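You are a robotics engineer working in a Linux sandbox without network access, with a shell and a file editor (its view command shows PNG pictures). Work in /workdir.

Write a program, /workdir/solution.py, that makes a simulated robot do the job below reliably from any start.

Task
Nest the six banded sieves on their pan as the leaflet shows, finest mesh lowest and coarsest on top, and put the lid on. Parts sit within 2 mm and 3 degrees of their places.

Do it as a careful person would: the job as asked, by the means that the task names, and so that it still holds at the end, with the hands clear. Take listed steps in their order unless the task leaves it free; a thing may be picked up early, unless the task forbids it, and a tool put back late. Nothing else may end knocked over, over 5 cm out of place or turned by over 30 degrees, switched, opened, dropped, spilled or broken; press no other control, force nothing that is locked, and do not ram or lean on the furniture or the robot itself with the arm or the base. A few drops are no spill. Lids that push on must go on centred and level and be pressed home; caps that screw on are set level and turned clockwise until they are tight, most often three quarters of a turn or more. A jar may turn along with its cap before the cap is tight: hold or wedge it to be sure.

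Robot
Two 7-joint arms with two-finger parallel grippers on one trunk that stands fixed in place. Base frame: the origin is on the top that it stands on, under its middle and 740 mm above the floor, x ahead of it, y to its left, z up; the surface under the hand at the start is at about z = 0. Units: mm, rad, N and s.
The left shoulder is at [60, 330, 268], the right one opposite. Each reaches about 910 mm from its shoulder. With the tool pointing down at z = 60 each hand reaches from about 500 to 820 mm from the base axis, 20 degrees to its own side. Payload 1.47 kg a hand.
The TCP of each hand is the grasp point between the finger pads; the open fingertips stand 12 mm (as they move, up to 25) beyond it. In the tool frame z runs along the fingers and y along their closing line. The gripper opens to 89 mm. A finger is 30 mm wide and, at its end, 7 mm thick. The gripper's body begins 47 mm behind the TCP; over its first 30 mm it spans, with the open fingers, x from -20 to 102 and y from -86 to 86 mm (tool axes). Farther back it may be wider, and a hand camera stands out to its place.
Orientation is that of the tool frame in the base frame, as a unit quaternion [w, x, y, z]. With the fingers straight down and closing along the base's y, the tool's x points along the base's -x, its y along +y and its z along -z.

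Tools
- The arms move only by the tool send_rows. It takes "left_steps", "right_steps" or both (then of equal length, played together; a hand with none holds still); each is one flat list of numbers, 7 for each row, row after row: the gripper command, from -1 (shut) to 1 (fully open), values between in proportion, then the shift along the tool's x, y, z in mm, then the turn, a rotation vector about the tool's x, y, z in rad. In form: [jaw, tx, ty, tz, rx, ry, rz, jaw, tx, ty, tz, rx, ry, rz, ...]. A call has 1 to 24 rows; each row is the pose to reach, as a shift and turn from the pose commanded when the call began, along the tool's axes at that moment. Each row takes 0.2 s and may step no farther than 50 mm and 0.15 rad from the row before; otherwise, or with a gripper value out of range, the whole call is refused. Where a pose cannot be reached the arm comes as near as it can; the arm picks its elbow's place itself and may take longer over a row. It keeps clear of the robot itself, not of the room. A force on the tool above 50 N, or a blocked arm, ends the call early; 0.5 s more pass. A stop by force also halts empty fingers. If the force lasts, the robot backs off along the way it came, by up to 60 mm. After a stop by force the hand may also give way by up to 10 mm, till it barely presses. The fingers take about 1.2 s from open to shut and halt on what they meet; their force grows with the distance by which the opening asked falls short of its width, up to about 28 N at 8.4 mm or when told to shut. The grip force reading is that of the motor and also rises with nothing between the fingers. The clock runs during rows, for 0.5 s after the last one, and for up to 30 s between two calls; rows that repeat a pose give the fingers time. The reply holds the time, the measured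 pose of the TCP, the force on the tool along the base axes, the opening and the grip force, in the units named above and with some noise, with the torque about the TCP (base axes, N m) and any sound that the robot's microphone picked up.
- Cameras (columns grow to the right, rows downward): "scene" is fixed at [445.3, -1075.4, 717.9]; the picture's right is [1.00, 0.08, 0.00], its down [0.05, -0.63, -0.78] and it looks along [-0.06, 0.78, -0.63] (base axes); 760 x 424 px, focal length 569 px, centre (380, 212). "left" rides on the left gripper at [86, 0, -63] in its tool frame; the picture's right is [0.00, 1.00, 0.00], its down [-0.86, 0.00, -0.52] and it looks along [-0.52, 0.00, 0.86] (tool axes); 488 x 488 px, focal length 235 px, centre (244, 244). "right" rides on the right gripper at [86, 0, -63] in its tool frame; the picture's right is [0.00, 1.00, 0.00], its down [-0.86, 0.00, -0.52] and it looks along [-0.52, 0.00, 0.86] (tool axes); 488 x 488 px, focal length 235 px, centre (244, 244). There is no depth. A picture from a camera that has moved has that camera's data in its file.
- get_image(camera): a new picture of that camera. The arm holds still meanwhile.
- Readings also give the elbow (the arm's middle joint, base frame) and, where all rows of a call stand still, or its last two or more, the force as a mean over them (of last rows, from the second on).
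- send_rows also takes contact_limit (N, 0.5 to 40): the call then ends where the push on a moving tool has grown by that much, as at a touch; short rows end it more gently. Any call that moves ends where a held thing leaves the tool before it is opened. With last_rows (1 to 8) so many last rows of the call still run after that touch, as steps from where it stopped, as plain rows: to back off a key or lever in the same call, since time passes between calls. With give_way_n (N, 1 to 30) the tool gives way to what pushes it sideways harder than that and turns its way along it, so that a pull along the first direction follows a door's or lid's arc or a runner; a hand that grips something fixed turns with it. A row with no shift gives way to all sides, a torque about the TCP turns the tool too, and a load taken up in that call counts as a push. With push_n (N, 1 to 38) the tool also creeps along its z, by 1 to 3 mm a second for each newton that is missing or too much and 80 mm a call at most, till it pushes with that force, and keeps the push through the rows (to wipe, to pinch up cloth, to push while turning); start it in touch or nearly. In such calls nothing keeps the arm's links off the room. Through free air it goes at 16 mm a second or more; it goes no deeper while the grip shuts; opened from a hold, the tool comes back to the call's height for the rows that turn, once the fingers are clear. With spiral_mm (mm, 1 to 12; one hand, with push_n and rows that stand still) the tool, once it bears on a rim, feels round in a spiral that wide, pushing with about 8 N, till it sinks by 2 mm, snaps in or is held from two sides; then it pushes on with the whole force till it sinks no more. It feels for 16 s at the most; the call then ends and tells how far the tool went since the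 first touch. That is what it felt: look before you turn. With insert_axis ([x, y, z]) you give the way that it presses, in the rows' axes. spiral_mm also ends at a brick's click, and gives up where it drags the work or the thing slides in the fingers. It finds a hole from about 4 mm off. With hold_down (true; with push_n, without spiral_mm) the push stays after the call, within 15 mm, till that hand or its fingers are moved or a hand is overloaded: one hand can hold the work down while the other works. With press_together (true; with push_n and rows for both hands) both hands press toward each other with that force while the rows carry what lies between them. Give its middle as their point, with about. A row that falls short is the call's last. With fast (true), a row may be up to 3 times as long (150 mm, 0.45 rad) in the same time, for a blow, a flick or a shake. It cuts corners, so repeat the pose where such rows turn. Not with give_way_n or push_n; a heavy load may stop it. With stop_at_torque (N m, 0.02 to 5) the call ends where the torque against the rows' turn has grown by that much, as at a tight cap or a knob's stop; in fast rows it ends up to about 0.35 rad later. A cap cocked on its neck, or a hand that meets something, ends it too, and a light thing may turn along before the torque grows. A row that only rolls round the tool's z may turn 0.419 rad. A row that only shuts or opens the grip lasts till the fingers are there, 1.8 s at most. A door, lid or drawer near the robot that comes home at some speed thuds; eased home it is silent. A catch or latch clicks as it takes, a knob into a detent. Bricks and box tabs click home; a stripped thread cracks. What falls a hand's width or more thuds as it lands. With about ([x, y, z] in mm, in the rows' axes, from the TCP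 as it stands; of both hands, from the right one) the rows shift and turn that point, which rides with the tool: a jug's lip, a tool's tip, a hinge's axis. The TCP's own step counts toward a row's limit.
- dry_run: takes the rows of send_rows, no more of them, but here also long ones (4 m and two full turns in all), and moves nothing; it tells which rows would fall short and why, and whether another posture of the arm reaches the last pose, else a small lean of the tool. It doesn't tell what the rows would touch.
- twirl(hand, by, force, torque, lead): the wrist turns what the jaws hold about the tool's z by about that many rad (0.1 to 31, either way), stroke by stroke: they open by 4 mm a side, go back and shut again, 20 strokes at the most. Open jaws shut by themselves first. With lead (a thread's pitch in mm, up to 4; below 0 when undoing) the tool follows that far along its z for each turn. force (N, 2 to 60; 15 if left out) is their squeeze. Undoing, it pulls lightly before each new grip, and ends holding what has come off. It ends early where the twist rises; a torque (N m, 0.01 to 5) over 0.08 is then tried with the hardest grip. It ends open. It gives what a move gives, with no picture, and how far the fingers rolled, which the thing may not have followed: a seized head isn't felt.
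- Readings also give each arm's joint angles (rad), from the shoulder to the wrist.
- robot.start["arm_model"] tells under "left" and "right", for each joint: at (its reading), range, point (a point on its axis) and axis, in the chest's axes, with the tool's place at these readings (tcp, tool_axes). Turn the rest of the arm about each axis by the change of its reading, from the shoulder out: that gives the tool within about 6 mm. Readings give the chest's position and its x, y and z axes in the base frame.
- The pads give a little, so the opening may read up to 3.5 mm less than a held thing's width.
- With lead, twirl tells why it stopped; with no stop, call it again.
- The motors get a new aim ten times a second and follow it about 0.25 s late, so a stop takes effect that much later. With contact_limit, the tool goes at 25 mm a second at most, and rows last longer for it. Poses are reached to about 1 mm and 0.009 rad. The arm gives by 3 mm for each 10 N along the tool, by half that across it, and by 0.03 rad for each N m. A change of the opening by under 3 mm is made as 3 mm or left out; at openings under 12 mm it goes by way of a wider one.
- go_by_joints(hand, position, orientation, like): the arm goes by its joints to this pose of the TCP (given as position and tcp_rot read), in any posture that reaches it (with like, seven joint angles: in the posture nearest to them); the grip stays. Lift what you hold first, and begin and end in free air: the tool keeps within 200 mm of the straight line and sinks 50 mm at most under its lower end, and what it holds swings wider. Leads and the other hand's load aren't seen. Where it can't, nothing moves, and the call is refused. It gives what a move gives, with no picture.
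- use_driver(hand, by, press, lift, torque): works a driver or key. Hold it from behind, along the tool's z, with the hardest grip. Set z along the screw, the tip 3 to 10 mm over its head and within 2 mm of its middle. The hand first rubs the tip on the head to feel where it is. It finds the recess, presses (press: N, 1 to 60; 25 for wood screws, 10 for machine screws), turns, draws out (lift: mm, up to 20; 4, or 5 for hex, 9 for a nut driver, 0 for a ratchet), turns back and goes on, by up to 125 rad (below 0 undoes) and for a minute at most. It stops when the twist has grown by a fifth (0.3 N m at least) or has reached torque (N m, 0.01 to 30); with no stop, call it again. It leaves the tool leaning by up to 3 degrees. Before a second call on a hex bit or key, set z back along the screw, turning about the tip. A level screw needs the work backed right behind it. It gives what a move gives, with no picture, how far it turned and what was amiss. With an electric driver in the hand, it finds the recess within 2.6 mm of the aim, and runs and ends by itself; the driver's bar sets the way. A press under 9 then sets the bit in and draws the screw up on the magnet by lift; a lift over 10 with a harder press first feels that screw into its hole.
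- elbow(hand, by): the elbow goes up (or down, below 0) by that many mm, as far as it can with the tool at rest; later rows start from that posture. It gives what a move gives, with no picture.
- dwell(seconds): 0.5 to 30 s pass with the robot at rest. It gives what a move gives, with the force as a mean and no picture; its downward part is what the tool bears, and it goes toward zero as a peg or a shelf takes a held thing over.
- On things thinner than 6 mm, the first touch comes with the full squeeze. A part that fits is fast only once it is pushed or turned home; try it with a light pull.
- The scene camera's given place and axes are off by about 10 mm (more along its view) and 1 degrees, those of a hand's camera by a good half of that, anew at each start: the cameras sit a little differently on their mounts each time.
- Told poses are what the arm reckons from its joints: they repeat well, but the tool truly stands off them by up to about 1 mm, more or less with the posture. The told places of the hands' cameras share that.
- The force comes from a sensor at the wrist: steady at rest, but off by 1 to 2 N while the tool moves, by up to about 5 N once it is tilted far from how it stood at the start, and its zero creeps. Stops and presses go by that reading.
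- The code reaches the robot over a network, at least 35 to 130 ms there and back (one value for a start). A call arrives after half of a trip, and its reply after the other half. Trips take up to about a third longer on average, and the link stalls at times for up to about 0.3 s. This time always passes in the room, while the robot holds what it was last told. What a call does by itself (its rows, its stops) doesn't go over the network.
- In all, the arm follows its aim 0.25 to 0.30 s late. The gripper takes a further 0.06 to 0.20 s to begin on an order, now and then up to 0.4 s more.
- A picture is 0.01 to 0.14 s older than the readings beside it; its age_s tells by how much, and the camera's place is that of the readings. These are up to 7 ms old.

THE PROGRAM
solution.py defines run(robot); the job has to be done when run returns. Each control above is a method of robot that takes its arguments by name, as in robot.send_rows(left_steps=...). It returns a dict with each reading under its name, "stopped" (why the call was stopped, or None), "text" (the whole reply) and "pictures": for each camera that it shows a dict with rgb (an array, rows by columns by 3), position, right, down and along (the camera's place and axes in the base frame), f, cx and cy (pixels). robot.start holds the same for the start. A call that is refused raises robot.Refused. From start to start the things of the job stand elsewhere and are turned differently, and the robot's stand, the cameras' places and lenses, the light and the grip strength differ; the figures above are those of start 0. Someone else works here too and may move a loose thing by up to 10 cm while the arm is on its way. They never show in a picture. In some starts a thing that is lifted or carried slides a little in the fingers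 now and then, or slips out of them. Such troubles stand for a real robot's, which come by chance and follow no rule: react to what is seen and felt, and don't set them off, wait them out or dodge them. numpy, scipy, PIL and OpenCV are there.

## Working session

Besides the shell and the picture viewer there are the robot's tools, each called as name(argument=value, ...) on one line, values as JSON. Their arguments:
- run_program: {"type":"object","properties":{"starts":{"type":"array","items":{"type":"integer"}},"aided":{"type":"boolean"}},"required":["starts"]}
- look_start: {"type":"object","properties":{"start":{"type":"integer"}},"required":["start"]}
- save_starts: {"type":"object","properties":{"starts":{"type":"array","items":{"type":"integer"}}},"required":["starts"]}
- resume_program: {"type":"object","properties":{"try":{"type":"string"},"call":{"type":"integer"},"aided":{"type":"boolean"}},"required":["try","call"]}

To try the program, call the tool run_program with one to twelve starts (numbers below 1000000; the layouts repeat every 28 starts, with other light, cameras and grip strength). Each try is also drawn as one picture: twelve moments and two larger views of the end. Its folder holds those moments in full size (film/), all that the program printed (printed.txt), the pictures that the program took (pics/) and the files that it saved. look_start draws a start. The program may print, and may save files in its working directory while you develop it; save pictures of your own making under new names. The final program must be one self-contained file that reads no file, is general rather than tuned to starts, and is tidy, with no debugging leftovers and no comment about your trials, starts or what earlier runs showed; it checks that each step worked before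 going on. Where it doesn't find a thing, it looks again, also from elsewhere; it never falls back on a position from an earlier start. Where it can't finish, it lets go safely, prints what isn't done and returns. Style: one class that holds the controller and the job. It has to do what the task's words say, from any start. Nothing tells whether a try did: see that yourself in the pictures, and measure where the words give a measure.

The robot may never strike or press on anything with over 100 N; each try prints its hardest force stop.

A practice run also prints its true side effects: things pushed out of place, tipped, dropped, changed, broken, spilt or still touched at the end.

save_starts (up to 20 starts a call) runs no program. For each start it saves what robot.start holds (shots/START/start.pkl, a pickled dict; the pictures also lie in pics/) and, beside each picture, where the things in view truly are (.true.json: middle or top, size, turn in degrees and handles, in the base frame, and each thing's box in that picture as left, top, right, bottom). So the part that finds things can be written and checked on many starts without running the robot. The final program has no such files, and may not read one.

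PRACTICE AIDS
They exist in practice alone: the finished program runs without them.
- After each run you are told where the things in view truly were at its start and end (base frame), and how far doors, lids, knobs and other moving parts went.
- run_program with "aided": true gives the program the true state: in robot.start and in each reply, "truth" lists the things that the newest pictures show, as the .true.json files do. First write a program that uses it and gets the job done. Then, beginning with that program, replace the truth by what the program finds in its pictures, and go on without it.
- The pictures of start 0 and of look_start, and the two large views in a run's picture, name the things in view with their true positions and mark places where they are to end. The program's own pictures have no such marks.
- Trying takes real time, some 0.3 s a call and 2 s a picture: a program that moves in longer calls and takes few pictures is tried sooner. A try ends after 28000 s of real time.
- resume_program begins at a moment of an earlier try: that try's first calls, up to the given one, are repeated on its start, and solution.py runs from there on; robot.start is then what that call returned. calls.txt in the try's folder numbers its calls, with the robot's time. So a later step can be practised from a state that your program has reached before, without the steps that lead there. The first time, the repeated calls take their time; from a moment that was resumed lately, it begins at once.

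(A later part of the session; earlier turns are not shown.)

```bash
cd /workdir; ls; ls dev; wc -l dev/p*.py solution.py; cat dev/build.sh; cat dev/p0_head.py
```

```text
dev
m1.png
m2.png
pics
runs
shots
solution.py
start0
base.py
build.sh
e1.py
e2.py
ed.py
final_v1.py
kin.py
lf.py
lib.py
ov.py
ov2.py
p0_head.py
p1_motion.py
p2_see.py
p3_parts.py
p4_job.py
show.py
t3.py
t4.py
t_alarm.py
t_bias.py
t_bias2.py
t_bw.py
t_bw2.py
t_cands.py
t_col.py
t_drift.py
t_fit.py
t_flush.py
t_geo.py
t_geo2.py
t_leaf.py
t_leaf2.py
t_lid.py
t_lid2.py
t_lid3.py
t_p3.py
t_plan.py
t_poly.py
t_rec.py
t_res.py
t_ring.py
t_room.py
t_sight.py
t_yaw.py
util.py
wrap.py
x_drop.py
x_press.py
x_seat.py
x_twist.py
zoom.py
   109 dev/p0_head.py
   376 dev/p1_motion.py
   146 dev/p2_see.py
   196 dev/p3_parts.py
   431 dev/p4_job.py
  1258 solution.py
  2516 total
#!/bin/bash
cd /workdir
cat dev/p0_head.py dev/p1_motion.py dev/p2_see.py dev/p3_parts.py dev/p4_job.py > solution.py
[ "$1" = dev ] && cat dev/wrap.py >> solution.py
python3 -m py_compile solution.py && rm -rf __pycache__; wc -l solution.py
"""Nest six banded sieves on their pan, finest mesh lowest, and put the lid on.

Units are mm, rad and N, in the base frame unless said otherwise. The place of a part is the middle
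of its top rim (`centre`) and the direction that its open side, or the lid's knob, faces (`normal`).
"""
from collections import Counter
from itertools import product
from types import SimpleNamespace as Record

import cv2
import numpy as np
from scipy import ndimage
from scipy.optimize import least_squares
from scipy.sparse.csgraph import dijkstra
from scipy.spatial.transform import Rotation

HANDS = ("left", "right")
UP = np.array([0.0, 0.0, 1.0])

# The job, from the bottom of the stack to its top, as the leaflet shows it.
SIEVES = ("red", "blue", "yellow", "green", "white", "black")
ORDER = ("pan",) + SIEVES + ("lid",)
SHAPES = ("red", "pan", "yellow", "lid")  # in outline, the other sieves look like the red one
SLACK = 2.0  # how far over its seat a part may stay
FLUSH, LID_FLUSH = 0.75, 1.5  # a part that shows higher over its seat than this is seated again
LEEWAY = 10.0  # how far from its known place a part may be for a planned way to hold
PATIENCE = 18  # steps for one part before the job is given up

# The parts.
HEIGHT = {"pan": 30.0, "lid": 11.0, **{name: 38.0 for name in SIEVES}}  # underside to top rim
SKIRT = 8.0  # how far a part sinks into the one below
RADIUS, BORE = 52.5, 49.5  # of the flat top of a rim, outside and inside
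BAND_RADIUS, BAND_TOP, BAND_BOTTOM = 51.5, 4.3, 29.0  # the coloured band; depths under the rim
MESH_DEPTH = 27.3
WALL_GRIP = 50.0  # from a sieve's axis to the middle of the fingers that hold its wall
LID_RADIUS, LID_EDGE = 52.3, 2.0  # of the outline of the lid, and how thick it shows
KNOB_HEIGHT, KNOB_WIDTH = 22.0, 22.0
FACET = np.pi / 8  # rims aren't quite round: a part goes fully home once in each such turn

# Heights over a part's place: to look at it, to leave from under an overhang, and to align it.
HOVER, LOW_LIFT, ABOVE_SEAT = 70, 30, 50

# The places on the table that a search covers.
SEARCH_GRID = np.array(list(product(range(-200, 850, 50), range(-850, 850, 50))), float)

# The leaflet: a sheet that leans back from its front edge, over a flat foot.
SHEET_WIDTH, SHEET_LENGTH, SHEET_LEAN, SHEET_FOOT = 420.0, 297.0, 0.48, 195.0
# Its drawings: across, up the sheet, width, height and how colourful each one is.
DRAWINGS = ((-154, 192, 68, 44, 1.0), (-76, 213, 70, 46, 1.0), (-76, 167, 70, 44, 0.5),
            (2, 217, 62, 38, 0.9), (2, 172, 62, 52, 0.45), (80, 219, 52, 34, 1.0),
            (80, 174, 52, 56, 0.4), (157, 220, 44, 30, 1.0), (157, 175, 44, 60, 0.4),
            (-156, 59, 42, 92, 0.45), (-78, 59, 38, 92, 0.4), (0, 59, 34, 92, 0.45),
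            (80, 72, 50, 110, 0.9), (157, 70, 62, 62, 1.0))

# The arm's links, and spheres that cover it: link, centre in the link's frame, radius.
UPPER_ARM, FOREARM, WRIST = np.array([[52.5, 0, 293], [-77.5, 0, 342.5], [-76, 0, 247]])
ARM = np.array([
    (0, 0, 0, -250, 66), (0, -55, 0, -235, 42), (0, 0, 0, -190, 56), (0, 0, 0, -130, 56),
    (0, 0, 0, -70, 56), (0, 0, 0, 0, 60), (1, 0, 75, 0, 58), (1, 0, 80, 65, 56),
    (1, 0, 10, 110, 64), (2, 10, 10, 200, 56), (2, 52, 15, 293, 60), (3, 0, -75, 0, 55),
    (3, -60, -80, 65, 55), (3, -77, -5, 90, 58), (3, -77, 0, 170, 50), (4, 0, -30, -115, 45),
    (4, 0, -65, -55, 38), (4, 0, -55, 0, 48), (5, 0, 0, 0, 50), (5, -76, 0, -10, 50),
    (5, -76, 0, 50, 45), (6, 0, 0, -145, 52), (6, 0, 18, -110, 40), (6, 0, -18, -110, 40),
    (6, 0, 22, -70, 32), (6, 0, -22, -70, 32), (6, -45, 0, -102, 32), (6, 58, 0, -92, 15),
    (6, 90, 0, -68, 22)], float)
LEVERS = np.array([600, 600, 300, 450, 250, 250, 110])  # about how far each joint moves things, per rad
COLUMN, SHOULDER, FORE = 6, 10, 15  # where the fixed column and the shoulder end, and the wrist begins
# One finger: x, y, z and radius in the tool frame, and the share of the opening that adds to y.
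FINGER = np.array([(-8, 4, 15, 10, 0.5), (8, 4, 15, 10, 0.5), (0, 8, -3, 18, 0.5),
                   (0, 16, -25, 20, 0.5), (0, 42, -45, 24, 0.25)])
FULL_OPENING = 89.0
CAMERA = np.array([86.0, 0.0, -63.0])  # in the tool frame
# The mast between the arms, with its foot, bracket and head.
MAST = np.array([(0, 0, 10, 52), (0, 0, 55, 50), (58, 12, 102, 24), (58, -12, 102, 24),
                 (25, 0, 102, 32), (-70, 0, 110, 45), (-110, 0, 820, 110)]
                + [(-160 * t, 0, 110 + 600 * t, 30) for t in np.linspace(0, 1, 18)], float)


class SieveStacker:
    """The controller of both arms, and the job."""

    class Retry(Exception):
        """A step didn't work out; look again and try anew."""

    def __init__(self, robot):
        self.robot = robot
        self.state = robot.start
        model = robot.start["arm_model"]
        chest = np.array(robot.start["chest position"], float)
        self.shoulder = {h: chest + model[h]["point"][0] for h in HANDS}
        self.mirror = {h: np.sign(model[h]["axis"][0][2]) for h in HANDS}
        self.limits = {h: np.array(model[h]["range"], float) for h in HANDS}
        self.opening = {h: FULL_OPENING for h in HANDS}  # as last asked for
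        self.mount = {h: np.zeros(6) for h in HANDS}  # true shift and turn of each hand camera
        self.calibrated = set()
        self.parts = {}  # name -> place, of the parts that have been found and aren't in a hand
        self.stacked = ["pan"]
        self.table_spots = []  # where parts have been seen standing on the table
        self.held = None  # hand, name and place (tool frame) of the part being carried
        self.leaflet = None
        self.wall = None
        self.working = None  # the hand that was used last
        self.resting = None  # the hand that waits out of the way
        self.margin = 2.0  # the least gap between the covering spheres at a grip
        self.fallen = set()  # the parts that have slipped out of the fingers
        self.interest = None  # how much each place of the search grid is worth a look
        self.search_around((self.pose("left")[0] + self.pose("right")[0]) / 2)
        self.random = np.random.default_rng(0)
```

```bash
cd /workdir; cat dev/p4_job.py
```

```text
    # ------------------------------------------------------------------ looking for things

    def study_room(self):
        """Find the leaflet and the wall, which the arms have to keep clear of."""
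        views = [self.prepare(camera, picture) for camera, picture in self.robot.start["pictures"].items()]
        for attempt in range(4):
            matches = [(view.camera, self.find_leaflet(view)) for view in views]
            matches = sorted((match for match in matches if match[1]), key=lambda match: -match[1].score)
            if matches and matches[0][1].score > 0.55 - 0.03 * attempt:
                best = matches[0][1]
                close_up = [leaflet for camera, leaflet in matches if camera in HANDS and leaflet.score > 0.45
                            and np.linalg.norm(leaflet.origin - best.origin) < 70]
                self.leaflet = (close_up + [best])[0]
                self.wall = self.find_wall(views)
                for view in views:
                    if view.camera in HANDS:
                        self.take_stock(view)
                return
            for hand in HANDS:
                position, axes = self.pose(hand)
                back = self.unit((self.shoulder[hand] - position) * [1, 1, 0])
                self.move(hand, position + 25 * back + 25 * UP, axes)
            views = [self.look(camera) for camera in HANDS + ("scene",)]
        raise self.Retry("the leaflet is nowhere to be seen")

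    def take_stock(self, view):
        """Note the parts that a picture shows in places where they weren't known to be."""
        for part in self.sightings(view):
            known = self.parts.get(part.name)
            if part.name in self.stacked[:-1] or (self.held is not None and part.name == self.held.name):
                continue
            if known is None or np.linalg.norm(known.centre - part.centre) > 25:
                for other in list(self.parts.values()):
                    if other.name not in self.stacked[1:] and self.part_distance(other, part.centre) < 0:
                        self.forget(other.name)
                self.note(part)
        for name in self.fallen.intersection(self.missing()):
            part = self.lying_askew(view, name)
            if part is not None:
                self.note(part)

    def note(self, part):
        """Take this as a part's place; what is stacked under it stands on the same axis."""
        self.parts[part.name] = part
        if part.centre[2] < HEIGHT[part.name] + 4:
            self.table_spots.append(part.centre * [1, 1, 0])
        if part.name == self.stacked[-1]:
            for name in self.stacked[:-1]:
                centre = np.r_[part.centre[:2], self.rim_height(name)]
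                self.parts[name] = Record(name=name, centre=centre, normal=UP)

    def forget(self, name):
        """A part isn't where it was thought to be; the search for it begins there."""
        if name in self.parts:
            self.search_around(self.parts[name].centre)
        for name in self.stacked if name in self.stacked else [name]:
            self.parts.pop(name, None)

    def missing(self):
        """The parts whose places aren't known."""
        held = self.held and self.held.name
        return [name for name in ORDER if name not in self.parts and name != held]

    def search_around(self, place):
        """Have the next search begin around this place."""
        self.interest = np.exp(-np.linalg.norm(SEARCH_GRID - place[:2], axis=1) / 250)

    def lookouts(self, hand, height, spots):
        """Free postures at this height, each with the spots whose band its camera shows past the fingers."""
        headings = np.arange(self.random.uniform(-1.6, -1.35), 2.6, 0.25)
        options = list(product(headings, (300, 420, 540), [height], range(-2, 3)))
        postures = self.high_postures(hand, *np.transpose(options))
        rest = self.rest_posture(self.other(hand))
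        gaps = self.clearance(hand, postures, FULL_OPENING, self.load_of(hand), other_q=rest)
        postures = postures[gaps > 25]
        origins, frames = self.links(hand, postures)
        for q, origin, axes in zip(postures, origins[:, 6], frames[:, 6]):
            x, y, z = ((spots - origin) @ axes - CAMERA).T
            slant = np.hypot(x, y) / z
            shown = (slant > 0.6) & (slant < 1.2) & (x < 0) & (np.abs(y) < 0.7 * z - 0.4 * x - 30)
            yield Record(hand=hand, q=q, shown=shown & ((x > -0.65 * z) | (np.abs(y) > 0.55 * z)))

    def search(self):
        """Look at the table from above, from one place after another, till every part is found."""
        if self.fallen.intersection(self.missing()):
            self.take_stock(self.look(self.working))
        top = self.stacked[-1]
        level = HEIGHT["red"] if top in self.parts else self.rim_height(top)
        spots = np.c_[SEARCH_GRID, np.full(len(SEARCH_GRID), level)]
        interest = self.interest
        interest *= self.room_distance(spots) > 20
        height = max(level + 170, 300) + self.random.uniform(0, 50)
        hands = HANDS if self.held is None else [self.held.hand]
        lookouts = [lookout for hand in hands for lookout in self.lookouts(hand, height, spots)]
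        for _ in range(14):
            if not self.missing() or not lookouts:
                break
            gains = [interest[lookout.shown].sum() * (1.0 if lookout.hand == self.working else 0.6)
                     for lookout in lookouts]
            lookout = lookouts.pop(int(np.argmax(gains)))
            hand = lookout.hand
            way = self.route(hand, self.joints(hand), lookout.q, FULL_OPENING, self.load_of(hand),
                             self.rest_posture(self.other(hand)), effort=1)
            if way:
                self.make_way_for(hand)
                self.travel(hand, lookout.q, way)
                view = self.look(hand)
                self.take_stock(view)
                interest[lookout.shown] *= np.where(self.in_sight(view, spots[lookout.shown]), 0.1, 0.6)
        if self.missing():
            raise self.Retry("not found: " + ", ".join(self.missing()))

    def measure(self, view, part, *spreads):
        """Where a part that is thought to be about here truly is, or None if it doesn't show there."""
        covers = self.covers_of(view, part.centre)
        for spread in spreads:
            fit = self.fit_rim(view, part, spread, covers)
            if fit is not None and fit.found > 0.6 and (
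                    part.name in self.stacked[1:] or self.recognise(view, fit, covers) in (part.name, None)):
                return fit
        return None

    def landmarks(self):
        """The parts that stand level at a known height, with nothing on them."""
        return [part for part in self.parts.values() if part.name == self.stacked[-1]
                or (part.name not in self.stacked and abs(part.centre[2] - HEIGHT[part.name]) < 1.5)]

    def calibrate(self, hand):
        """Find how a hand's camera truly sits, from pictures of standing parts taken all round."""
        here = self.pose(hand)[0]
        nearest = sorted(self.landmarks(), key=lambda part: np.linalg.norm(part.centre - here))
        rounds = []
        for aside, height, part in product((0, 80, -80), (85, 135, 195), nearest):
            x, y, _ = part.centre - self.shoulder[hand]
            heights = part.centre[2] + height + np.array([100, 100, 0, 0, 0])
            postures = self.high_postures(hand, np.arctan2(y, x) * self.mirror[hand], np.hypot(x, y) + aside,
                                          heights, [1, -1, -2, 0, 2])
            rounds.append(postures[self.clearance(hand, postures, FULL_OPENING) > 25])
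        views = []
        for q in max(rounds, key=len):
            self.travel(hand, q)
            self.call("dwell", seconds=0.5)
            views.append(self.look(hand))
        if len(views) < 3:
            raise self.Retry(f"no room to calibrate the {hand} camera")
        self.fit_mount(hand, views)

    def fit_mount(self, hand, views):
        """Fit the camera's shift and turn, and the landmarks' places, so that all pictures agree."""
        def centre_of(number, values):
            return np.r_[values[6 + 2 * number:8 + 2 * number], standing[number].centre[2]]

        standing = self.landmarks()
        for spread in ((8, 8, 0.005), (3, 3, 0.002)):
            marks = []  # a view, the number of a part, and where that part is seen in the camera's axes
            for view, (number, part) in product(map(self.mounted, views), enumerate(standing)):
                ray = part.centre - view.position
                fit = np.hypot(*ray[:2]) < -1.2 * ray[2] and self.measure(view, part, spread)
                if fit and fit.seen > 0.7:
                    marks.append((view, number, (fit.centre - view.position) @ view.axes))

            def misfits(values):
                rows = [values[:6] / np.repeat([8, 0.015], 3),
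                        (values[6:] - np.ravel([part.centre[:2] for part in standing])) / 30]
                for view, number, seen in marks:
                    view = self.mounted(view, values[:6])
                    miss = (centre_of(number, values) - view.position) @ view.axes - seen
                    sight = self.unit(seen)
                    rows.append((miss - 0.8 * (miss @ sight) * sight) / (0.0015 * np.linalg.norm(seen)))
                return np.concatenate(rows)

            start = np.r_[self.mount[hand], np.ravel([part.centre[:2] for part in standing])]
            values = least_squares(misfits, start, loss="soft_l1", x_scale="jac").x
            agreed = np.linalg.norm(misfits(values)[len(values):].reshape(-1, 3), axis=1) < 3
            if agreed.sum() < 4:
                self.take_stock(views[0])
                raise self.Retry(f"the {hand} camera's pictures don't agree")
            self.mount[hand] = values[:6]
            for number in {number for _, number, _ in marks}:
                standing[number].centre = centre_of(number, values)
        self.calibrated.add(hand)

    # ------------------------------------------------------------------ taking and placing

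    def held_place(self):
        """Where the held part is in the base frame."""
        position, axes = self.pose(self.held.hand)
        return Record(name=self.held.name, centre=position + axes @ self.held.centre,
                      normal=axes @ self.held.normal)

    def seat_for(self, name):
        """Where a part is when it sits on top of the stack."""
        centre = self.parts[self.stacked[-1]].centre + (HEIGHT[name] - SKIRT) * UP
        return Record(name=name, centre=centre, normal=UP)

    def sits(self, part, slack):
        """Whether a part is in its seat on the stack, and at most `slack` too high."""
        miss = part.centre - self.seat_for(part.name).centre
        return np.hypot(*miss[:2]) < 5 and -3 < miss[2] < slack and np.hypot(*part.normal[:2]) < 0.04

    def bring(self, grip, place, lift, **manner):
        """Move a hand so that a part in this grip would be `lift` above a place, and square to it."""
        axes = self.pose(grip.hand)[1]
        axes = self.tipping(axes @ grip.normal, place.normal) @ axes
        return self.move(grip.hand, place.centre + lift * place.normal - axes @ grip.centre, axes, **manner)

    def confirm(self, view, name, *spreads):
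        """Measure a known part anew; if it has been moved, the way to it has to be planned again."""
        expected = self.parts[name]
        part = self.measure(view, expected, *spreads)
        if part is None:
            self.forget(name)
            self.take_stock(view)
        else:
            self.note(part)
        if part is None or np.linalg.norm(part.centre - expected.centre) > LEEWAY:
            raise self.Retry(f"the {name} part isn't where it was expected")
        return part

    def look_at(self, hand, name):
        """Measure the part that a hand is over."""
        tilt = 0.003 if name == "lid" else 0.02  # the outline of the lid tells little of its tilt
        return self.confirm(self.look(hand), name, (4, 2, tilt), (15, 4, tilt), (12, 12, 0.2))

    def pick(self, plan):
        """Go to a part, grip it and lift it."""
        hand, name = plan.grip.hand, plan.grip.name
        self.set_opening(hand, self.opening_for(name))
        self.travel(hand, plan.pick.q[HOVER], plan.reach)
        self.look_at(hand, name)
        self.grasp(plan.grip)
        self.move(hand, self.pose(hand)[0] + plan.lift * self.held_place().normal, step=15)

    def grasp(self, grip):
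        """Come down on a part from just above it, and close the fingers."""
        hand, name = grip.hand, grip.name
        self.bring(grip, self.parts[name], 34)
        part = self.look_at(hand, name)
        if self.bring(grip, part, 0, step=4, contact_limit=5):
            raise self.Retry(f"the fingers met something on their way to the {name} part")
        self.set_opening(hand, 0.0)
        if not self.grip_holds(hand, name) or self.state[hand + "_opening"] > self.opening_for(name) - 13:
            raise self.Retry(f"the fingers missed the {name} part")
        position, axes = self.pose(hand)
        self.held = Record(hand=hand, name=name, centre=(part.centre - position) @ axes,
                           normal=part.normal @ axes, grip=grip, tries=0)
        del self.parts[name]

    def check_grip(self, view):
        """Measure how the held part lies in the fingers; it may have slid."""
        position, axes = self.pose(self.held.hand)
        best = Record(found=0.5)
        for spread in ((2, 2, 0.003 if self.held.name == "lid" else 0.03), (6, 6, 0.15), (10, 10, 0.3)):
            fit = self.fit_rim(view, self.held_place(), spread)
            if fit is not None and fit.found > best.found + 0.05:
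                best = fit
        if best.found == 0.5:
            raise self.Retry(f"the {self.held.name} part doesn't show in the fingers")
        self.held.centre, self.held.normal = (best.centre - position) @ axes, best.normal @ axes

    def put_on_stack(self, way, known=None):
        """Line the held part up over the stack and seat it; if it stays a little high, seat it again."""
        hand, name, grip, below = self.held.hand, self.held.name, self.held.grip, self.stacked[-1]
        self.travel(hand, way.q[ABOVE_SEAT], known)
        self.call("dwell", seconds=0.5)
        for lift in (32, 19):
            view = self.look(hand)
            self.check_grip(view)
            self.confirm(view, below, (3, 0.3, 0.003), (15, 0.3, 0.003))
            self.bring(self.held, self.seat_for(name), lift, step=8)
        self.lower_into(self.seat_for(name), SKIRT + 3)
        for _ in range(2):
            part = self.parts[name]
            if self.sits(part, LID_FLUSH if name == "lid" else FLUSH) or not self.sits(part, SKIRT / 2):
                break
            self.grasp(grip)
            self.lower_into(self.seat_for(name), 5)

    def lower_into(self, seat, lift):
        """Ease the held part into a seat from this height; let go at the turn at which it sinks deepest."""
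        self.bring(self.held, seat, lift, step=4)
        self.bring(self.held, seat, -3, step=2, contact_limit=3)
        if abs(self.press(seat)) > SKIRT / 2:
            raise self.Retry(f"the {self.held.name} part didn't find its seat")
        turns = FACET * (np.arange(4) - 1.5) / 4
        heights = [self.press(seat, turn) for turn in np.diff(turns, prepend=0)]
        best = np.angle(-np.exp(2j * np.pi * turns / FACET) @ heights) * FACET / (2 * np.pi)
        self.press(seat, best - turns[-1])
        self.let_go()

    def press(self, seat, turn=None):
        """Press the held part down lightly, and tell how far over its seat it stays.

        With a `turn`, it is first lifted a little, centred and turned by that much.
        """
        hand, axis = self.held.hand, self.held.normal
        if turn is not None:
            aside = np.clip(0.5 * (seat.centre - self.held_place().centre), -0.4, 0.4)
            shift = np.r_[aside[:2], 6] @ self.pose(hand)[1]
            rows = [np.r_[shift, share * turn * axis] for share in (0, 0, 1 / 3, 2 / 3, 1, 1)]
            self.play(hand, rows, about=self.held.centre.tolist())
        self.play(hand, np.zeros((7, 6)), push_n=4)
        return self.held_place().centre[2] - seat.centre[2]

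    def free_places(self, name):
        """Places for a part on the bare table, among those where parts have stood; near the stack first."""
        spots = np.unique(np.round(np.array(self.table_spots) / 20), axis=0) * 20
        spots = self.random.dirichlet(np.full(len(spots), 1 / len(spots)), 1000) @ spots
        spots = np.unique(np.round(spots / 40), axis=0) * 40 + HEIGHT[name] * UP
        gaps = [np.hypot(*(spots - part.centre)[:, :2].T) - 2 * RADIUS for part in self.parts.values()]
        spots = spots[np.min(gaps + [self.room_distance(spots) - RADIUS], axis=0) > 30]
        stack = self.parts["pan"].centre if "pan" in self.parts else np.mean(self.table_spots, axis=0)
        return [Record(name=name, centre=spot, normal=UP)
                for spot in spots[np.argsort(np.linalg.norm(spots - stack, axis=1))][:16]]

    def put_on_table(self, places, known=None):
        """Set the held part down at the first of these places that it can be brought to."""
        hand = self.held.hand
        for place in places:
            for way in self.ways_onto(self.held, place)[:2]:
                path = self.route(hand, self.joints(hand), way.q[ABOVE_SEAT], 5.0, self.held, known=known)
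                if path:
                    self.travel(hand, path[-1], path)
                    self.bring(self.held, place, -8, step=3, contact_limit=4)
                    if self.held_place().centre[2] > place.centre[2] + 15:
                        raise self.Retry(f"the place for the {self.held.name} part is taken")
                    return self.let_go()
        raise self.Retry(f"no place to set the {self.held.name} part down")

    def let_go(self):
        """Open the fingers from a part that has been set down, and draw them out."""
        part, hand, self.held = self.held_place(), self.held.hand, None
        self.parts[part.name] = part
        self.set_opening(hand, self.opening_for(part.name))
        self.rise(hand, HOVER, step=15)
        self.look_at(hand, part.name)

    # ------------------------------------------------------------------ the job

    def fetch(self, part, seat):
        """Bring a part onto the stack, or else to a place from which it can be brought there."""
        plan, stop = self.plan_transfer(part, seat), None
        if plan is None and self.margin <= 0:
            for stop in self.free_places(part.name):
                plan = self.plan_transfer(stop, seat) and self.plan_transfer(part, stop)
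                if plan:
                    break
        if plan is None:
            self.margin = max(self.margin - 2, -6)
            self.forget(part.name)
            raise self.Retry(f"no way to bring the {part.name} part to the stack")
        self.make_way_for(plan.grip.hand)
        if plan.grip.hand not in self.calibrated:
            return self.calibrate(plan.grip.hand)
        self.pick(plan)
        if stop is None:
            self.put_on_stack(plan.put, plan.carry)
        else:
            self.put_on_table([stop], plan.carry)

    def step(self):
        """Do what comes next."""
        if self.leaflet is None:
            self.study_room()
        if self.missing():
            self.search()
        name = ORDER[len(self.stacked)]
        seat = self.seat_for(name)
        if self.held is not None:
            self.held.tries += 1
            ways = self.held.tries % 3 and self.ways_onto(self.held, seat)  # now and then, grip it anew
            if ways:
                self.put_on_stack(ways[0])
            else:
                self.put_on_table(self.free_places(name))
        elif self.sits(self.parts[name], SLACK):
            self.stacked.append(name)
            self.margin = 2.0
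        else:
            self.fetch(self.parts[name], seat)

    def back_off(self):
        """After a trouble: open empty fingers, and take the hand up from whatever it is at."""
        hand = self.working
        if hand is not None:
            if self.held is None:
                self.set_opening(hand, max(self.opening[hand], 24.0))
            if self.clearance(hand, self.joints(hand), self.opening[hand], self.held)[0] < 15:
                self.move(hand, self.pose(hand)[0] + 45 * UP, step=10, contact_limit=15)

    def withdraw(self):
        """Set down what is still held, and take the hands out of the way."""
        if self.held is not None:
            self.attempt(lambda: self.put_on_table(self.free_places(self.held.name)))
        if self.held is not None:
            hand, drop = self.held.hand, self.held_place().centre[2] - HEIGHT[self.held.name] + 8
            self.move(hand, self.pose(hand)[0] - drop * UP, step=3, contact_limit=4)
            self.let_go()
        if self.working is not None:
            hand = self.working
            position, axes = self.pose(hand)
            above = self.solve(hand, position + 2 * HOVER * UP, axes)[0]
            free = self.clearance(hand, above, FULL_OPENING)[0] > 25
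            self.travel(hand, above if free else self.rest_posture(hand))

    def attempt(self, action):
        """Run a step; after a trouble, get clear so that the next one can begin. Tell if it worked."""
        try:
            action()
            return True
        except (self.Retry, ArithmeticError, LookupError, ValueError) as trouble:
            print(f"Trouble: {trouble}.")
            if action != self.back_off:
                self.attempt(self.back_off)
            return False

    def do_job(self):
        """Build the stack part by part, get clear, and tell how far the job has come."""
        steps = Counter()
        while len(self.stacked) < len(ORDER) and steps[len(self.stacked)] < PATIENCE:
            steps[len(self.stacked)] += 1
            self.attempt(self.step)
        any(self.attempt(self.withdraw) for _ in range(3))
        if len(self.stacked) == len(ORDER):
            print("Done: the six sieves are nested on their pan, with the lid on.")
        else:
            print("Not done. Not seated on the stack: " + ", ".join(ORDER[len(self.stacked):]) + ".")


def run(robot):
    SieveStacker(robot).do_job()
```

```bash
cd /workdir; cat dev/p1_motion.py; cat dev/wrap.py
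```

```text
    # ------------------------------------------------------------------ kinematics

    @staticmethod
    def unit(v):
        return v / np.maximum(np.linalg.norm(v, axis=-1, keepdims=True), 1e-9)

    @staticmethod
    def turn(axis, angle):
        """Rotation matrices about the y or the z axis."""
        angle = np.asarray(angle, float)
        i, j = {"y": (2, 0), "z": (0, 1)}[axis]
        matrix = np.tile(np.eye(3), angle.shape + (1, 1))
        matrix[..., i, i] = matrix[..., j, j] = np.cos(angle)
        matrix[..., j, i] = np.sin(angle)
        matrix[..., i, j] = -np.sin(angle)
        return matrix

    def pointing_down(self, yaw):
        """Tool axes with the fingers straight down and the camera facing the heading `yaw`."""
        return self.turn("z", yaw) @ np.diag([-1.0, 1.0, -1.0])

    def tipping(self, start, end):
        """The shortest rotation that takes one direction to another."""
        axis = np.cross(start, end)
        angle = np.arctan2(np.linalg.norm(axis), start @ end)
        return Rotation.from_rotvec(self.unit(axis) * angle).as_matrix()

    def links(self, hand, q):
        """Origins and axes of an arm's seven link frames, for rows of joint angles."""
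        q, m = np.atleast_2d(q), self.mirror[hand]
        axes = [np.tile(np.eye(3), (len(q), 1, 1))]
        axes.append(self.turn("z", m * q[:, 0]) @ self.turn("y", q[:, 1]))
        for axis, angle in (("z", m * q[:, 2]), ("y", q[:, 3]), ("z", m * q[:, 4]),
                            ("y", q[:, 5]), ("z", m * q[:, 6] + np.pi)):
            axes.append(axes[-1] @ self.turn(axis, angle))
        shoulder = np.tile(self.shoulder[hand], (len(q), 1))
        elbow = shoulder + axes[2] @ UPPER_ARM
        wrist = elbow + axes[3] @ FOREARM
        origins = [shoulder, shoulder, shoulder, elbow, wrist, wrist, wrist + axes[5] @ WRIST]
        return np.stack(origins, 1), np.stack(axes, 1)

    def solve(self, hand, position, axes, swing=0.0):
        """Elbow-up joint angles for rows of tool poses, NaN where there are none.

        `swing` turns the wrist about the tool, out of the upright plane through the shoulder.
        """
        reach = np.atleast_2d(position) - self.shoulder[hand]
        axes = np.broadcast_to(axes, (len(reach), 3, 3))
        heading = np.arctan2(reach[:, 1], reach[:, 0]) + swing
        z6 = axes[:, :, 2]
        y6 = self.unit(np.cross(np.c_[np.cos(heading), np.sin(heading), 0 * heading], z6))
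        x6 = np.cross(y6, z6)
        wrist = reach - WRIST[0] * x6 - WRIST[2] * z6
        upper, fore = np.linalg.norm(UPPER_ARM), np.linalg.norm(FOREARM)
        with np.errstate(invalid="ignore"):
            bend = np.arccos(((wrist ** 2).sum(1) - upper ** 2 - fore ** 2) / (2 * upper * fore))
            q4 = bend + np.arctan2(*UPPER_ARM[::2]) - np.arctan2(*FOREARM[::2])
            seen = self.turn("y", -q4) @ UPPER_ARM + FOREARM  # the wrist in the forearm's axes
            along_x, along_z = (wrist * x6).sum(1), (wrist * z6).sum(1)
            q6 = np.arctan2(-along_x, along_z) - np.arccos(seen[:, 2] / np.hypot(along_x, along_z))
        z4 = np.cos(q6)[:, None] * z6 - np.sin(q6)[:, None] * x6
        x4 = (wrist - seen[:, 2:] * z4) / seen[:, :1]
        y4 = np.cross(z4, x4)
        r3 = np.stack([x4, y4, z4], -1) @ self.turn("y", -q4)
        side = np.where(r3[:, 2, 0] <= 0, 1.0, -1.0)
        q1 = np.arctan2(side * r3[:, 1, 2], side * r3[:, 0, 2])
        q2 = side * np.arccos(np.clip(r3[:, 2, 2], -1, 1))
        q3 = np.arctan2(side * r3[:, 2, 1], -side * r3[:, 2, 0])
        q5 = np.arctan2(-(y6 * x4).sum(1), (y6 * y4).sum(1))
        q7 = np.arctan2(-(axes[:, :, 0] * y6).sum(1), -(axes[:, :, 0] * x6).sum(1))
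        m = self.mirror[hand]
        q = np.c_[m * q1, q2, m * q3, q4, m * q5, (q6 + np.pi) % (2 * np.pi) - np.pi, m * q7]
        room = np.array([0.1, 0.1, 1.6, 0.04, 1.0, 0.1, 0.3])  # kept to each joint's stops
        low, high = self.limits[hand].T
        q[~((q > low + room) & (q < high - room) & (bend[:, None] > 0.3)).all(1)] = np.nan
        return q

    def joints(self, hand):
        """An arm's joint angles, as last read."""
        return np.array(self.state[hand + "_joint angles"], float)

    def pose(self, hand):
        """A tool's position and axes, as last read."""
        w, x, y, z = self.state[hand + "_tcp_rot"]
        position = np.array(self.state[hand + "_position"], float)
        return position, Rotation.from_quat([x, y, z, w]).as_matrix()

    # ------------------------------------------------------------------ keeping clear

    def spheres(self, hand, q, opening, load=None):
        """Centres and radii of spheres over the arm, its fingers and its load, in this order."""
        table = [ARM * [1, 1, self.mirror[hand], 1, 1]]
        for side in (-1, 1):
            y = side * (FINGER[:, 1] + opening * FINGER[:, 4])
            table.append(np.c_[np.full(len(y), 6), FINGER[:, 0], y, FINGER[:, 2:4]])
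        if load is not None:
            size = max(HEIGHT[load.name] / 2, 12)
            middle = load.centre - load.normal * HEIGHT[load.name] / 2
            ring = middle + (RADIUS + 4 - size) * self.around(load.normal, 14)
            table.append(np.c_[np.full(len(ring), 6), ring, np.full(len(ring), size + 2)])
        table = np.vstack(table)
        link = table[:, 0].astype(int)
        origins, axes = self.links(hand, q)
        return origins[:, link] + np.einsum("nsij,sj->nsi", axes[:, link], table[:, 1:4]), table[:, 4]

    def around(self, normal, count):
        """Evenly spread directions square to `normal`."""
        first = self.unit(np.cross(normal, [0, 1, 0] if abs(normal[1]) < 0.9 else [1, 0, 0]))
        angle = np.linspace(0, 2 * np.pi, count, endpoint=False)[:, None]
        return np.cos(angle) * first + np.sin(angle) * np.cross(normal, first)

    @staticmethod
    def other(hand):
        return HANDS[1 - HANDS.index(hand)]

    @staticmethod
    def part_distance(part, points):
        """How far points are outside the cylinder that encloses a part."""
        offset = points - part.centre
        height = offset @ part.normal
        out = np.sqrt(np.maximum((offset ** 2).sum(-1) - height ** 2, 0)) - RADIUS
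        above = np.maximum(height - (KNOB_HEIGHT if part.name == "lid" else 0),
                           -HEIGHT[part.name] - height)
        return np.hypot(np.maximum(out, 0), np.maximum(above, 0)) + np.minimum(np.maximum(out, above), 0)

    def room_distance(self, points):
        """How far points are from the leaflet and from the strip along the wall behind it."""
        offset = points - self.leaflet.origin
        behind = offset @ self.leaflet.back
        sheet = np.maximum.reduce([
            points[..., 2] * np.sin(SHEET_LEAN) - behind * np.cos(SHEET_LEAN),
            -behind, behind - SHEET_FOOT, points[..., 2] - SHEET_LENGTH * np.cos(SHEET_LEAN),
            np.abs(offset @ self.leaflet.across) - SHEET_WIDTH / 2])
        strip = np.where(points[..., 2] < 150, 115.0, 80.0)  # things along the wall, and fittings on it
        return np.minimum(sheet - 12, self.wall.distance - strip - points @ self.wall.normal)

    def clearance(self, hand, q, opening, load=None, touching=(), other_q=None):
        """The least gap of an arm and its load to anything else, for rows of joint angles.

        The fingers and the load may touch the table and the parts named in `touching`.
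        """
        q = np.atleast_2d(q)
        result = np.full(len(q), -np.inf)
        valid = ~np.isnan(q).any(1)
        if not valid.any():
            return result
        centres, radii = self.spheres(hand, q[valid], opening, load)
        moving, size = centres[:, COLUMN:], radii[COLUMN:]
        gripping = np.arange(COLUMN, len(radii)) >= len(ARM)
        gap = np.where(gripping & bool(touching), np.inf, moving[..., 2])
        gap = np.minimum(gap, self.room_distance(moving))
        for part in self.parts.values():
            if load is None or part.name != load.name:
                distance = self.part_distance(part, moving)
                gap = np.minimum(gap, np.where(gripping & (part.name in touching), np.inf, distance))
        other = self.other(hand)
        fixed, fixed_size = self.spheres(
            other, self.joints(other) if other_q is None else other_q, FULL_OPENING)
        fixed, fixed_size = np.vstack([fixed[0], MAST[:, :3]]), np.r_[fixed_size + 10, MAST[:, 3]]
        squares = (moving ** 2).sum(-1)[..., None] - 2 * moving @ fixed.T + (fixed ** 2).sum(1)
        gap = np.minimum(gap, (np.sqrt(np.maximum(squares, 0)) - fixed_size).min(-1)) - size
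        own = np.linalg.norm(centres[:, FORE:, None] - centres[:, None, :SHOULDER], axis=-1)
        own = (own - radii[FORE:, None] - radii[:SHOULDER]).min((1, 2))
        result[valid] = np.minimum(gap.min(1), own + 8)
        return result

    def route(self, hand, start, goal, opening, load=None, other_q=None, effort=3, known=None):
        """Postures that lead freely from `start` to `goal` by straight moves of the joints, or None.

        `known` is such a route that was found earlier; it is kept if it is still free.
        """
        def gaps(q):
            return self.clearance(hand, q, opening, load, other_q=other_q)

        def free(first, last):
            steps = np.linspace(first, last, int(np.abs(last - first) @ LEVERS / 15) + 2)
            near_ends = np.abs(steps[:, None] - ends) @ LEVERS / 15 + end_gaps - 1.5  # these may be tight
            needed = np.minimum(near_ends.min(1), wanted)
            return (gaps(steps[::5]) >= needed[::5]).all() and (gaps(steps) >= needed).all()

        ends = np.array([start, goal])
        end_gaps = gaps(ends)
        tool = self.links(hand, ends)[0][:, 6]
        radius = np.hypot(*(tool - self.shoulder[hand])[:, :2].T)
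        heading = ends[:, 0] + ends[:, 2] * np.cos(ends[:, 1])
        wanted = 7
        if known and all(free(first, last) for first, last in zip([start, *known], known)):
            return known
        for wanted, count, wide in ((18, 150, 0.4), (18, 500, 1.0), (10, 900, 1.0))[:effort]:
            if free(start, goal):
                return [goal]
            share, chance = self.random.uniform(-0.1, 1.1, count), wide * self.random.normal(size=(4, count))
            vias = self.high_postures(
                hand, np.interp(share, [0, 1], heading) + 0.2 * chance[0],
                np.clip(np.interp(share, [0, 1], radius) + 120 * chance[1], 180, 690),
                np.interp(share, [0, 1], tool[:, 2]) + 150 * np.abs(chance[2]),
                np.interp(share, [0, 1], ends[:, 6]) + chance[3])
            nodes = np.vstack([ends, vias[gaps(vias) >= wanted][:300]])
            costs = (np.abs(nodes[:, None] - nodes) @ LEVERS) ** 2 + 3e4
            tested = set()
            for _ in range(150):
                previous = dijkstra(costs, indices=1, return_predecessors=True)[1]
                path = [0]
                while previous[path[-1]] >= 0:
                    path.append(previous[path[-1]])
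                legs = list(zip(path, path[1:]))
                blocked = [leg for leg in legs if leg not in tested and not free(*nodes[list(leg)])]
                tested.update(legs)
                if len(path) == 1:
                    break
                if not blocked:
                    way = [0]
                    while way[-1] < len(path) - 1:
                        way.append(next(i for i in range(len(path) - 1, way[-1], -1)
                                        if i == way[-1] + 1 or free(nodes[path[way[-1]]], nodes[path[i]])))
                    return [nodes[path[i]] for i in way[1:]]
                for first, last in blocked:
                    costs[first, last] = costs[last, first] = np.inf
        return None

    # ------------------------------------------------------------------ moving

    def load_of(self, hand):
        return self.held if self.held is not None and self.held.hand == hand else None

    def call(self, control, **arguments):
        """Use a control that moves or waits; tell why it stopped early, if it did."""
        try:
            self.state = getattr(self.robot, control)(**arguments)
        except self.robot.Refused as refusal:
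            raise self.Retry(f"{control} was refused: {refusal}")
        if self.held is not None and not self.grip_holds(self.held.hand, self.held.name):
            part, self.held = self.held_place(), None
            self.fallen.add(part.name)
            self.search_around(part.centre)
            raise self.Retry(f"the {part.name} part slipped out of the fingers")
        return self.state["stopped"]

    def grip_holds(self, hand, name):
        """Whether something as thick as this part keeps the shut fingers apart."""
        return self.state[hand + "_opening"] > (KNOB_WIDTH - 6 if name == "lid" else 1.5)

    def play(self, hand, steps, **manner):
        """Send one hand along rows of shifts and turns, with the grip as it is."""
        rows = np.c_[np.full(len(steps), 2 * self.opening[hand] / FULL_OPENING - 1), steps]
        stopped = self.call("send_rows", **{hand + "_steps": rows.ravel().tolist()}, **manner)
        if stopped and "contact_limit" not in manner:
            raise self.Retry(f"the {hand} hand was stopped: {stopped}")
        return bool(stopped)

    def move(self, hand, position, axes=None, step=25.0, **manner):
        """Take the tool along a straight line; with a contact limit, tell whether it met something."""
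        here, facing = self.pose(hand)
        shift = facing.T @ (position - here)
        spin = np.zeros(3) if axes is None else Rotation.from_matrix(facing.T @ axes).as_rotvec()
        count = int(np.clip(max(np.linalg.norm(shift) / step, np.linalg.norm(spin) / 0.1), 0, 22)) + 1
        return self.play(hand, np.outer([*np.arange(1, count + 1) / count, 1], np.r_[shift, spin]), **manner)

    def rise(self, hand, by, step=25.0):
        self.move(hand, self.pose(hand)[0] + by * UP, step=step)

    def set_opening(self, hand, opening):
        if opening != self.opening[hand]:
            self.opening[hand] = opening
            self.play(hand, np.zeros((2, 6)))

    def travel(self, hand, goal, known=None):
        """Take an arm to a posture along a free route."""
        start = self.joints(hand)
        if np.abs(goal - start).max() < 0.02:
            return
        path = self.route(hand, start, goal, self.opening[hand], self.load_of(hand), known=known)
        if path is None:
            raise self.Retry(f"no free way for the {hand} arm")
        for end in path:
            legs = int(np.abs((end - start)[:4]).max() / 1.1) + 1
            for q in np.linspace(start, end, legs + 1)[1:]:
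                origins, axes = self.links(hand, q)
                x, y, z, w = Rotation.from_matrix(axes[0, 6]).as_quat().tolist()
                stopped = self.call("go_by_joints", hand=hand, position=origins[0, 6].tolist(),
                                    orientation=[w, x, y, z], like=q.tolist())
                if stopped:
                    raise self.Retry(f"the {hand} arm was stopped: {stopped}")
            start = end

    def high_postures(self, hand, heading, radius, height, roll):
        """Postures with the fingers straight down. `heading` counts from straight ahead toward the
        other arm, `roll` from the turn of the hand at which its camera looks back at the shoulder."""
        heading, radius, height, roll = np.broadcast_arrays(heading, radius, height, roll)
        heading, roll = heading * self.mirror[hand], roll * self.mirror[hand]
        spots = self.shoulder[hand][:2] + radius[:, None] * np.c_[np.cos(heading), np.sin(heading)]
        return self.solve(hand, np.c_[spots, height], self.pointing_down(heading + np.pi - roll))

    def rest_posture(self, hand):
        """Where an arm waits: drawn in, and turned to its own side as far as the wall lets it."""
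        options = self.high_postures(hand, np.arange(0.6, -1.45, -0.1), 270.0, 440.0, -1.4)
        centres, radii = self.spheres(hand, options, FULL_OPENING)
        free = (self.room_distance(centres) - radii)[:, FORE:].min(1) > 30
        return options[-1] if free.all() else options[max(np.argmin(free) - 1, 0)]

    def make_way_for(self, hand):
        """Send the other arm to its rest, unless it is there."""
        if self.resting != self.other(hand):
            self.working, self.resting = self.other(hand), None
            self.travel(self.working, self.rest_posture(self.working))
        self.working, self.resting = hand, self.other(hand)

    # ------------------------------------------------------------------ choosing grips

    @staticmethod
    def grip_on(hand, name, side):
        """A part's place in the tool frame: a sieve is held by its wall, the lid by its knob."""
        centre = [0, 0, 28.5] if name == "lid" else [0, side * WALL_GRIP, 2.0]
        return Record(hand=hand, name=name, centre=np.array(centre, float), normal=-UP)

    @staticmethod
    def opening_for(name):
        return KNOB_WIDTH + 20 if name == "lid" else 24.0

    def approaches(self, grip, place, lifts, turning=False):
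        """Ways for a hand to be at a part's place with this grip, and to be straight above it.

        `lifts` pairs each height with whether the hand holds the part there. Gives the tool's axes
        and the posture at each lift for every way that is free, the best way first. With `turning`
        the hand also needs room to turn the part a little to either side.
        """
        hand = grip.hand
        yaw, swing = (a.ravel() for a in np.meshgrid(np.arange(36) * np.pi / 18, [0, -0.4, 0.4, -0.8, 0.8]))
        axes = self.tipping(UP, place.normal) @ self.pointing_down(yaw)
        position = place.centre - axes @ grip.centre
        touching = [grip.name] + [name for name, part in self.parts.items()
                                  if np.hypot(*(part.centre - place.centre)[:2]) < 100]
        rest = self.rest_posture(self.other(hand))
        gap, postures = np.full(len(yaw), np.inf), {}
        for lift, loaded in lifts:
            q = postures[lift] = self.solve(hand, position + lift * place.normal, axes, swing)
            q[gap < self.margin] = np.nan
            gap = np.minimum(gap, self.clearance(hand, q, self.opening_for(grip.name),
                                                 grip if loaded else None, touching, rest))
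        if turning:
            gap = ndimage.minimum_filter1d(gap.reshape(-1, 36), 3, mode="wrap").ravel()
        cost = 60 / (np.clip(gap, 0, 40) + 4) - np.minimum(gap, 0)  # for a tight place
        cost += 4 * np.abs(swing) + 0.3 * q[:, 6] ** 2  # for a twisted wrist
        cost += 8 * np.maximum(q[:, 3] - 2.85, 0) + 3 * np.maximum(1.2 - q[:, 3], 0)  # folded or stretched
        return [Record(cost=cost[i], axes=axes[i], q={lift: q[i] for lift, q in postures.items()})
                for i in np.argsort(cost) if gap[i] > self.margin]

    def ways_onto(self, grip, seat):
        """The ways to lower a part in this grip into a seat."""
        return self.approaches(grip, seat, [(lift, True) for lift in (0, HOVER, 25, ABOVE_SEAT)], True)

    def plan_transfer(self, part, seat):
        """The grip, lift and postures with which to take a part and bring it over a seat."""
        options = []
        for hand in HANDS:
            for side in (1,) if part.name == "lid" else (1, -1):
                grip = self.grip_on(hand, part.name, side)
                puts = self.ways_onto(grip, seat)
                for lift, penalty in ((HOVER, 0), (LOW_LIFT, 6)) if puts else ():
                    lifts = [(0, False), (LOW_LIFT, True), (HOVER, lift == HOVER)]
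                    for pick, put in product(self.approaches(grip, part, lifts)[:12], puts[:6]):
                        cost = pick.cost + put.cost + 0.5 * abs(pick.q[0][6] - put.q[0][6]) + penalty
                        cost += 2.5 * (hand != self.working) + 2.5 * (hand not in self.calibrated)
                        options.append(Record(cost=cost, grip=grip, pick=pick, put=put, lift=lift))
        options.sort(key=lambda option: option.cost)
        for effort, plan in product((1, 3), options[:2] + options[2::max(len(options) // 10, 1)]):
            hand = plan.grip.hand
            rest = self.rest_posture(self.other(hand))
            plan.carry = self.route(
                hand, plan.pick.q[plan.lift], plan.put.q[ABOVE_SEAT], 5.0, plan.grip, rest, effort)
            plan.reach = plan.carry and self.route(
                hand, self.joints(hand), plan.pick.q[HOVER], self.opening_for(part.name), None, rest, effort)
            if plan.reach:
                return plan
        return None



import pickle, time, traceback
np.set_printoptions(precision=2, suppress=True, linewidth=200)
def short(n): return n.split('-')[0] if 'banded' in n else n.split()[-1]
class Dev(SieveStacker):
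    n = 0
    log = []
    truth = {}
    def tr(self, reply):
        for t in reply.get('truth', []) or []:
            self.truth[short(t['name'])] = t
    def call(self, control, **a):
        try:
            return super().call(control, **a)
        finally:
            self.n += 1
            s = self.state; h = a.get('hand') or ('left' if 'left_steps' in a else 'right' if 'right_steps' in a else self.working or 'right')
            extra = ' JERR %.2f' % np.abs(np.array(a['like']) - self.joints(h)).max() if 'like' in a else ''
            print(' #%d t%.1f %s %s p%s q%s F%s o%.1f J%s%s %s' % (self.n, s['time_s'], control[:4], h[0], s[h + '_position'], s[h + '_tcp_rot'], s[h + '_contact_force'], s[h + '_opening'], self.joints(h), extra, (s.get('stopped') or '')[:60]), s.get('sound') or s.get('sounds') or '')
    def look(self, camera):
        reply = self.robot.get_image(camera=camera); self.n += 1; self.tr(reply)
        print(' #%d look %s' % (self.n, camera))
        self.log.append(dict(n=self.n, camera=camera, state={k: v for k, v in self.state.items() if k not in ('pictures', 'arm_model')}, truth=reply.get('truth'),
                             parts={k: (p.centre, p.normal) for k, p in self.parts.items()}, held=self.held and dict(vars(self.held)), stacked=list(self.stacked),
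                             mount={h: m.copy() for h, m in self.mount.items()}, leaflet=self.leaflet, wall=self.wall, why=[f.name for f in traceback.extract_stack()[-3:-1]]))
        return self.prepare(camera, reply['pictures'][camera])
    def say(self, tag, part):
        t = self.truth.get(part.name)
        mid = part.centre - part.normal * (HEIGHT[part.name] / 2 if part.name != 'lid' else -5.5)
        print('    %s %s c%s tilt%s seen %.2f found %.2f' % (tag, part.name, part.centre, np.degrees(part.normal[:2]), getattr(part, 'seen', 0), getattr(part, 'found', 0)), ('TRUE %s tilt %s err %s' % (t['centre'], t['tilt'], mid - t['centre'])) if t else '')
    def note(self, part):
        self.say('note', part); super().note(part)
    def check_grip(self, view):
        super().check_grip(view); self.say('held', self.held_place()); print('      in tool', self.held.centre, np.degrees(self.held.normal[:2]))
    def fit_mount(self, hand, views):
        try: super().fit_mount(hand, views)
        finally: print('    mount', hand, self.mount[hand][:3], np.degrees(self.mount[hand][3:]))
    def plan_transfer(self, part, seat):
        t = time.process_time(); p = super().plan_transfer(part, seat)
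        print('PLAN', part.name, p and (p.grip.hand, p.grip.centre, round(p.pick.cost, 1), round(p.put.cost, 1), p.lift), '%.1fs' % (time.process_time() - t)); return p
    def study_room(self):
        super().study_room(); print('ROOM', self.leaflet, self.wall)
    def let_go(self):
        self.say('release', self.held_place()); super().let_go()
    def press(self, seat, turn=None):
        z = super().press(seat, turn); print('    PRESSED', self.held.name, turn and round(np.degrees(turn), 1), '%.2f' % z, (self.held_place().centre - seat.centre)[:2]); return z
    def lower_into(self, seat, lift):
        super().lower_into(seat, lift); part = self.parts[seat.name]; a, b = self.truth.get(self.stacked[-1]), self.truth.get(part.name)
        print('RESULT', part.name, lift, self.sits(part, .75), 'miss', part.centre - seat.centre, 'abs %.2f' % (part.centre[2] - self.rim_height(part.name)), 'tilt', np.degrees(part.normal[:2]), a and b and (b['centre'][2], (b['yaw'] - a['yaw'] + 11.25) % 22.5 - 11.25))
    def attempt(self, action):
        def loud():
            try: action()
            except (ArithmeticError, LookupError, ValueError): traceback.print_exc(file=__import__('sys').stdout); raise
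        return super().attempt(action if action == self.back_off else loud)
JOB = Dev
def run(robot):
    import contextlib
    job = JOB(robot); job.tr(robot.start)
    try:
        with open('log.txt', 'w') as f, contextlib.redirect_stdout(f): job.do_job()
    finally:
        pickle.dump(dict(log=job.log, start={k: v for k, v in robot.start.items() if k != 'pictures'}), open('log.pkl', 'wb'))
        lines = open('log.txt').read().splitlines()
        print(' / '.join(l[:48].replace('Trouble: ', '') for l in lines if l.startswith(('Trouble', 'FORCED', 'Traceback')))[-420:], lines[-1][:60])
```

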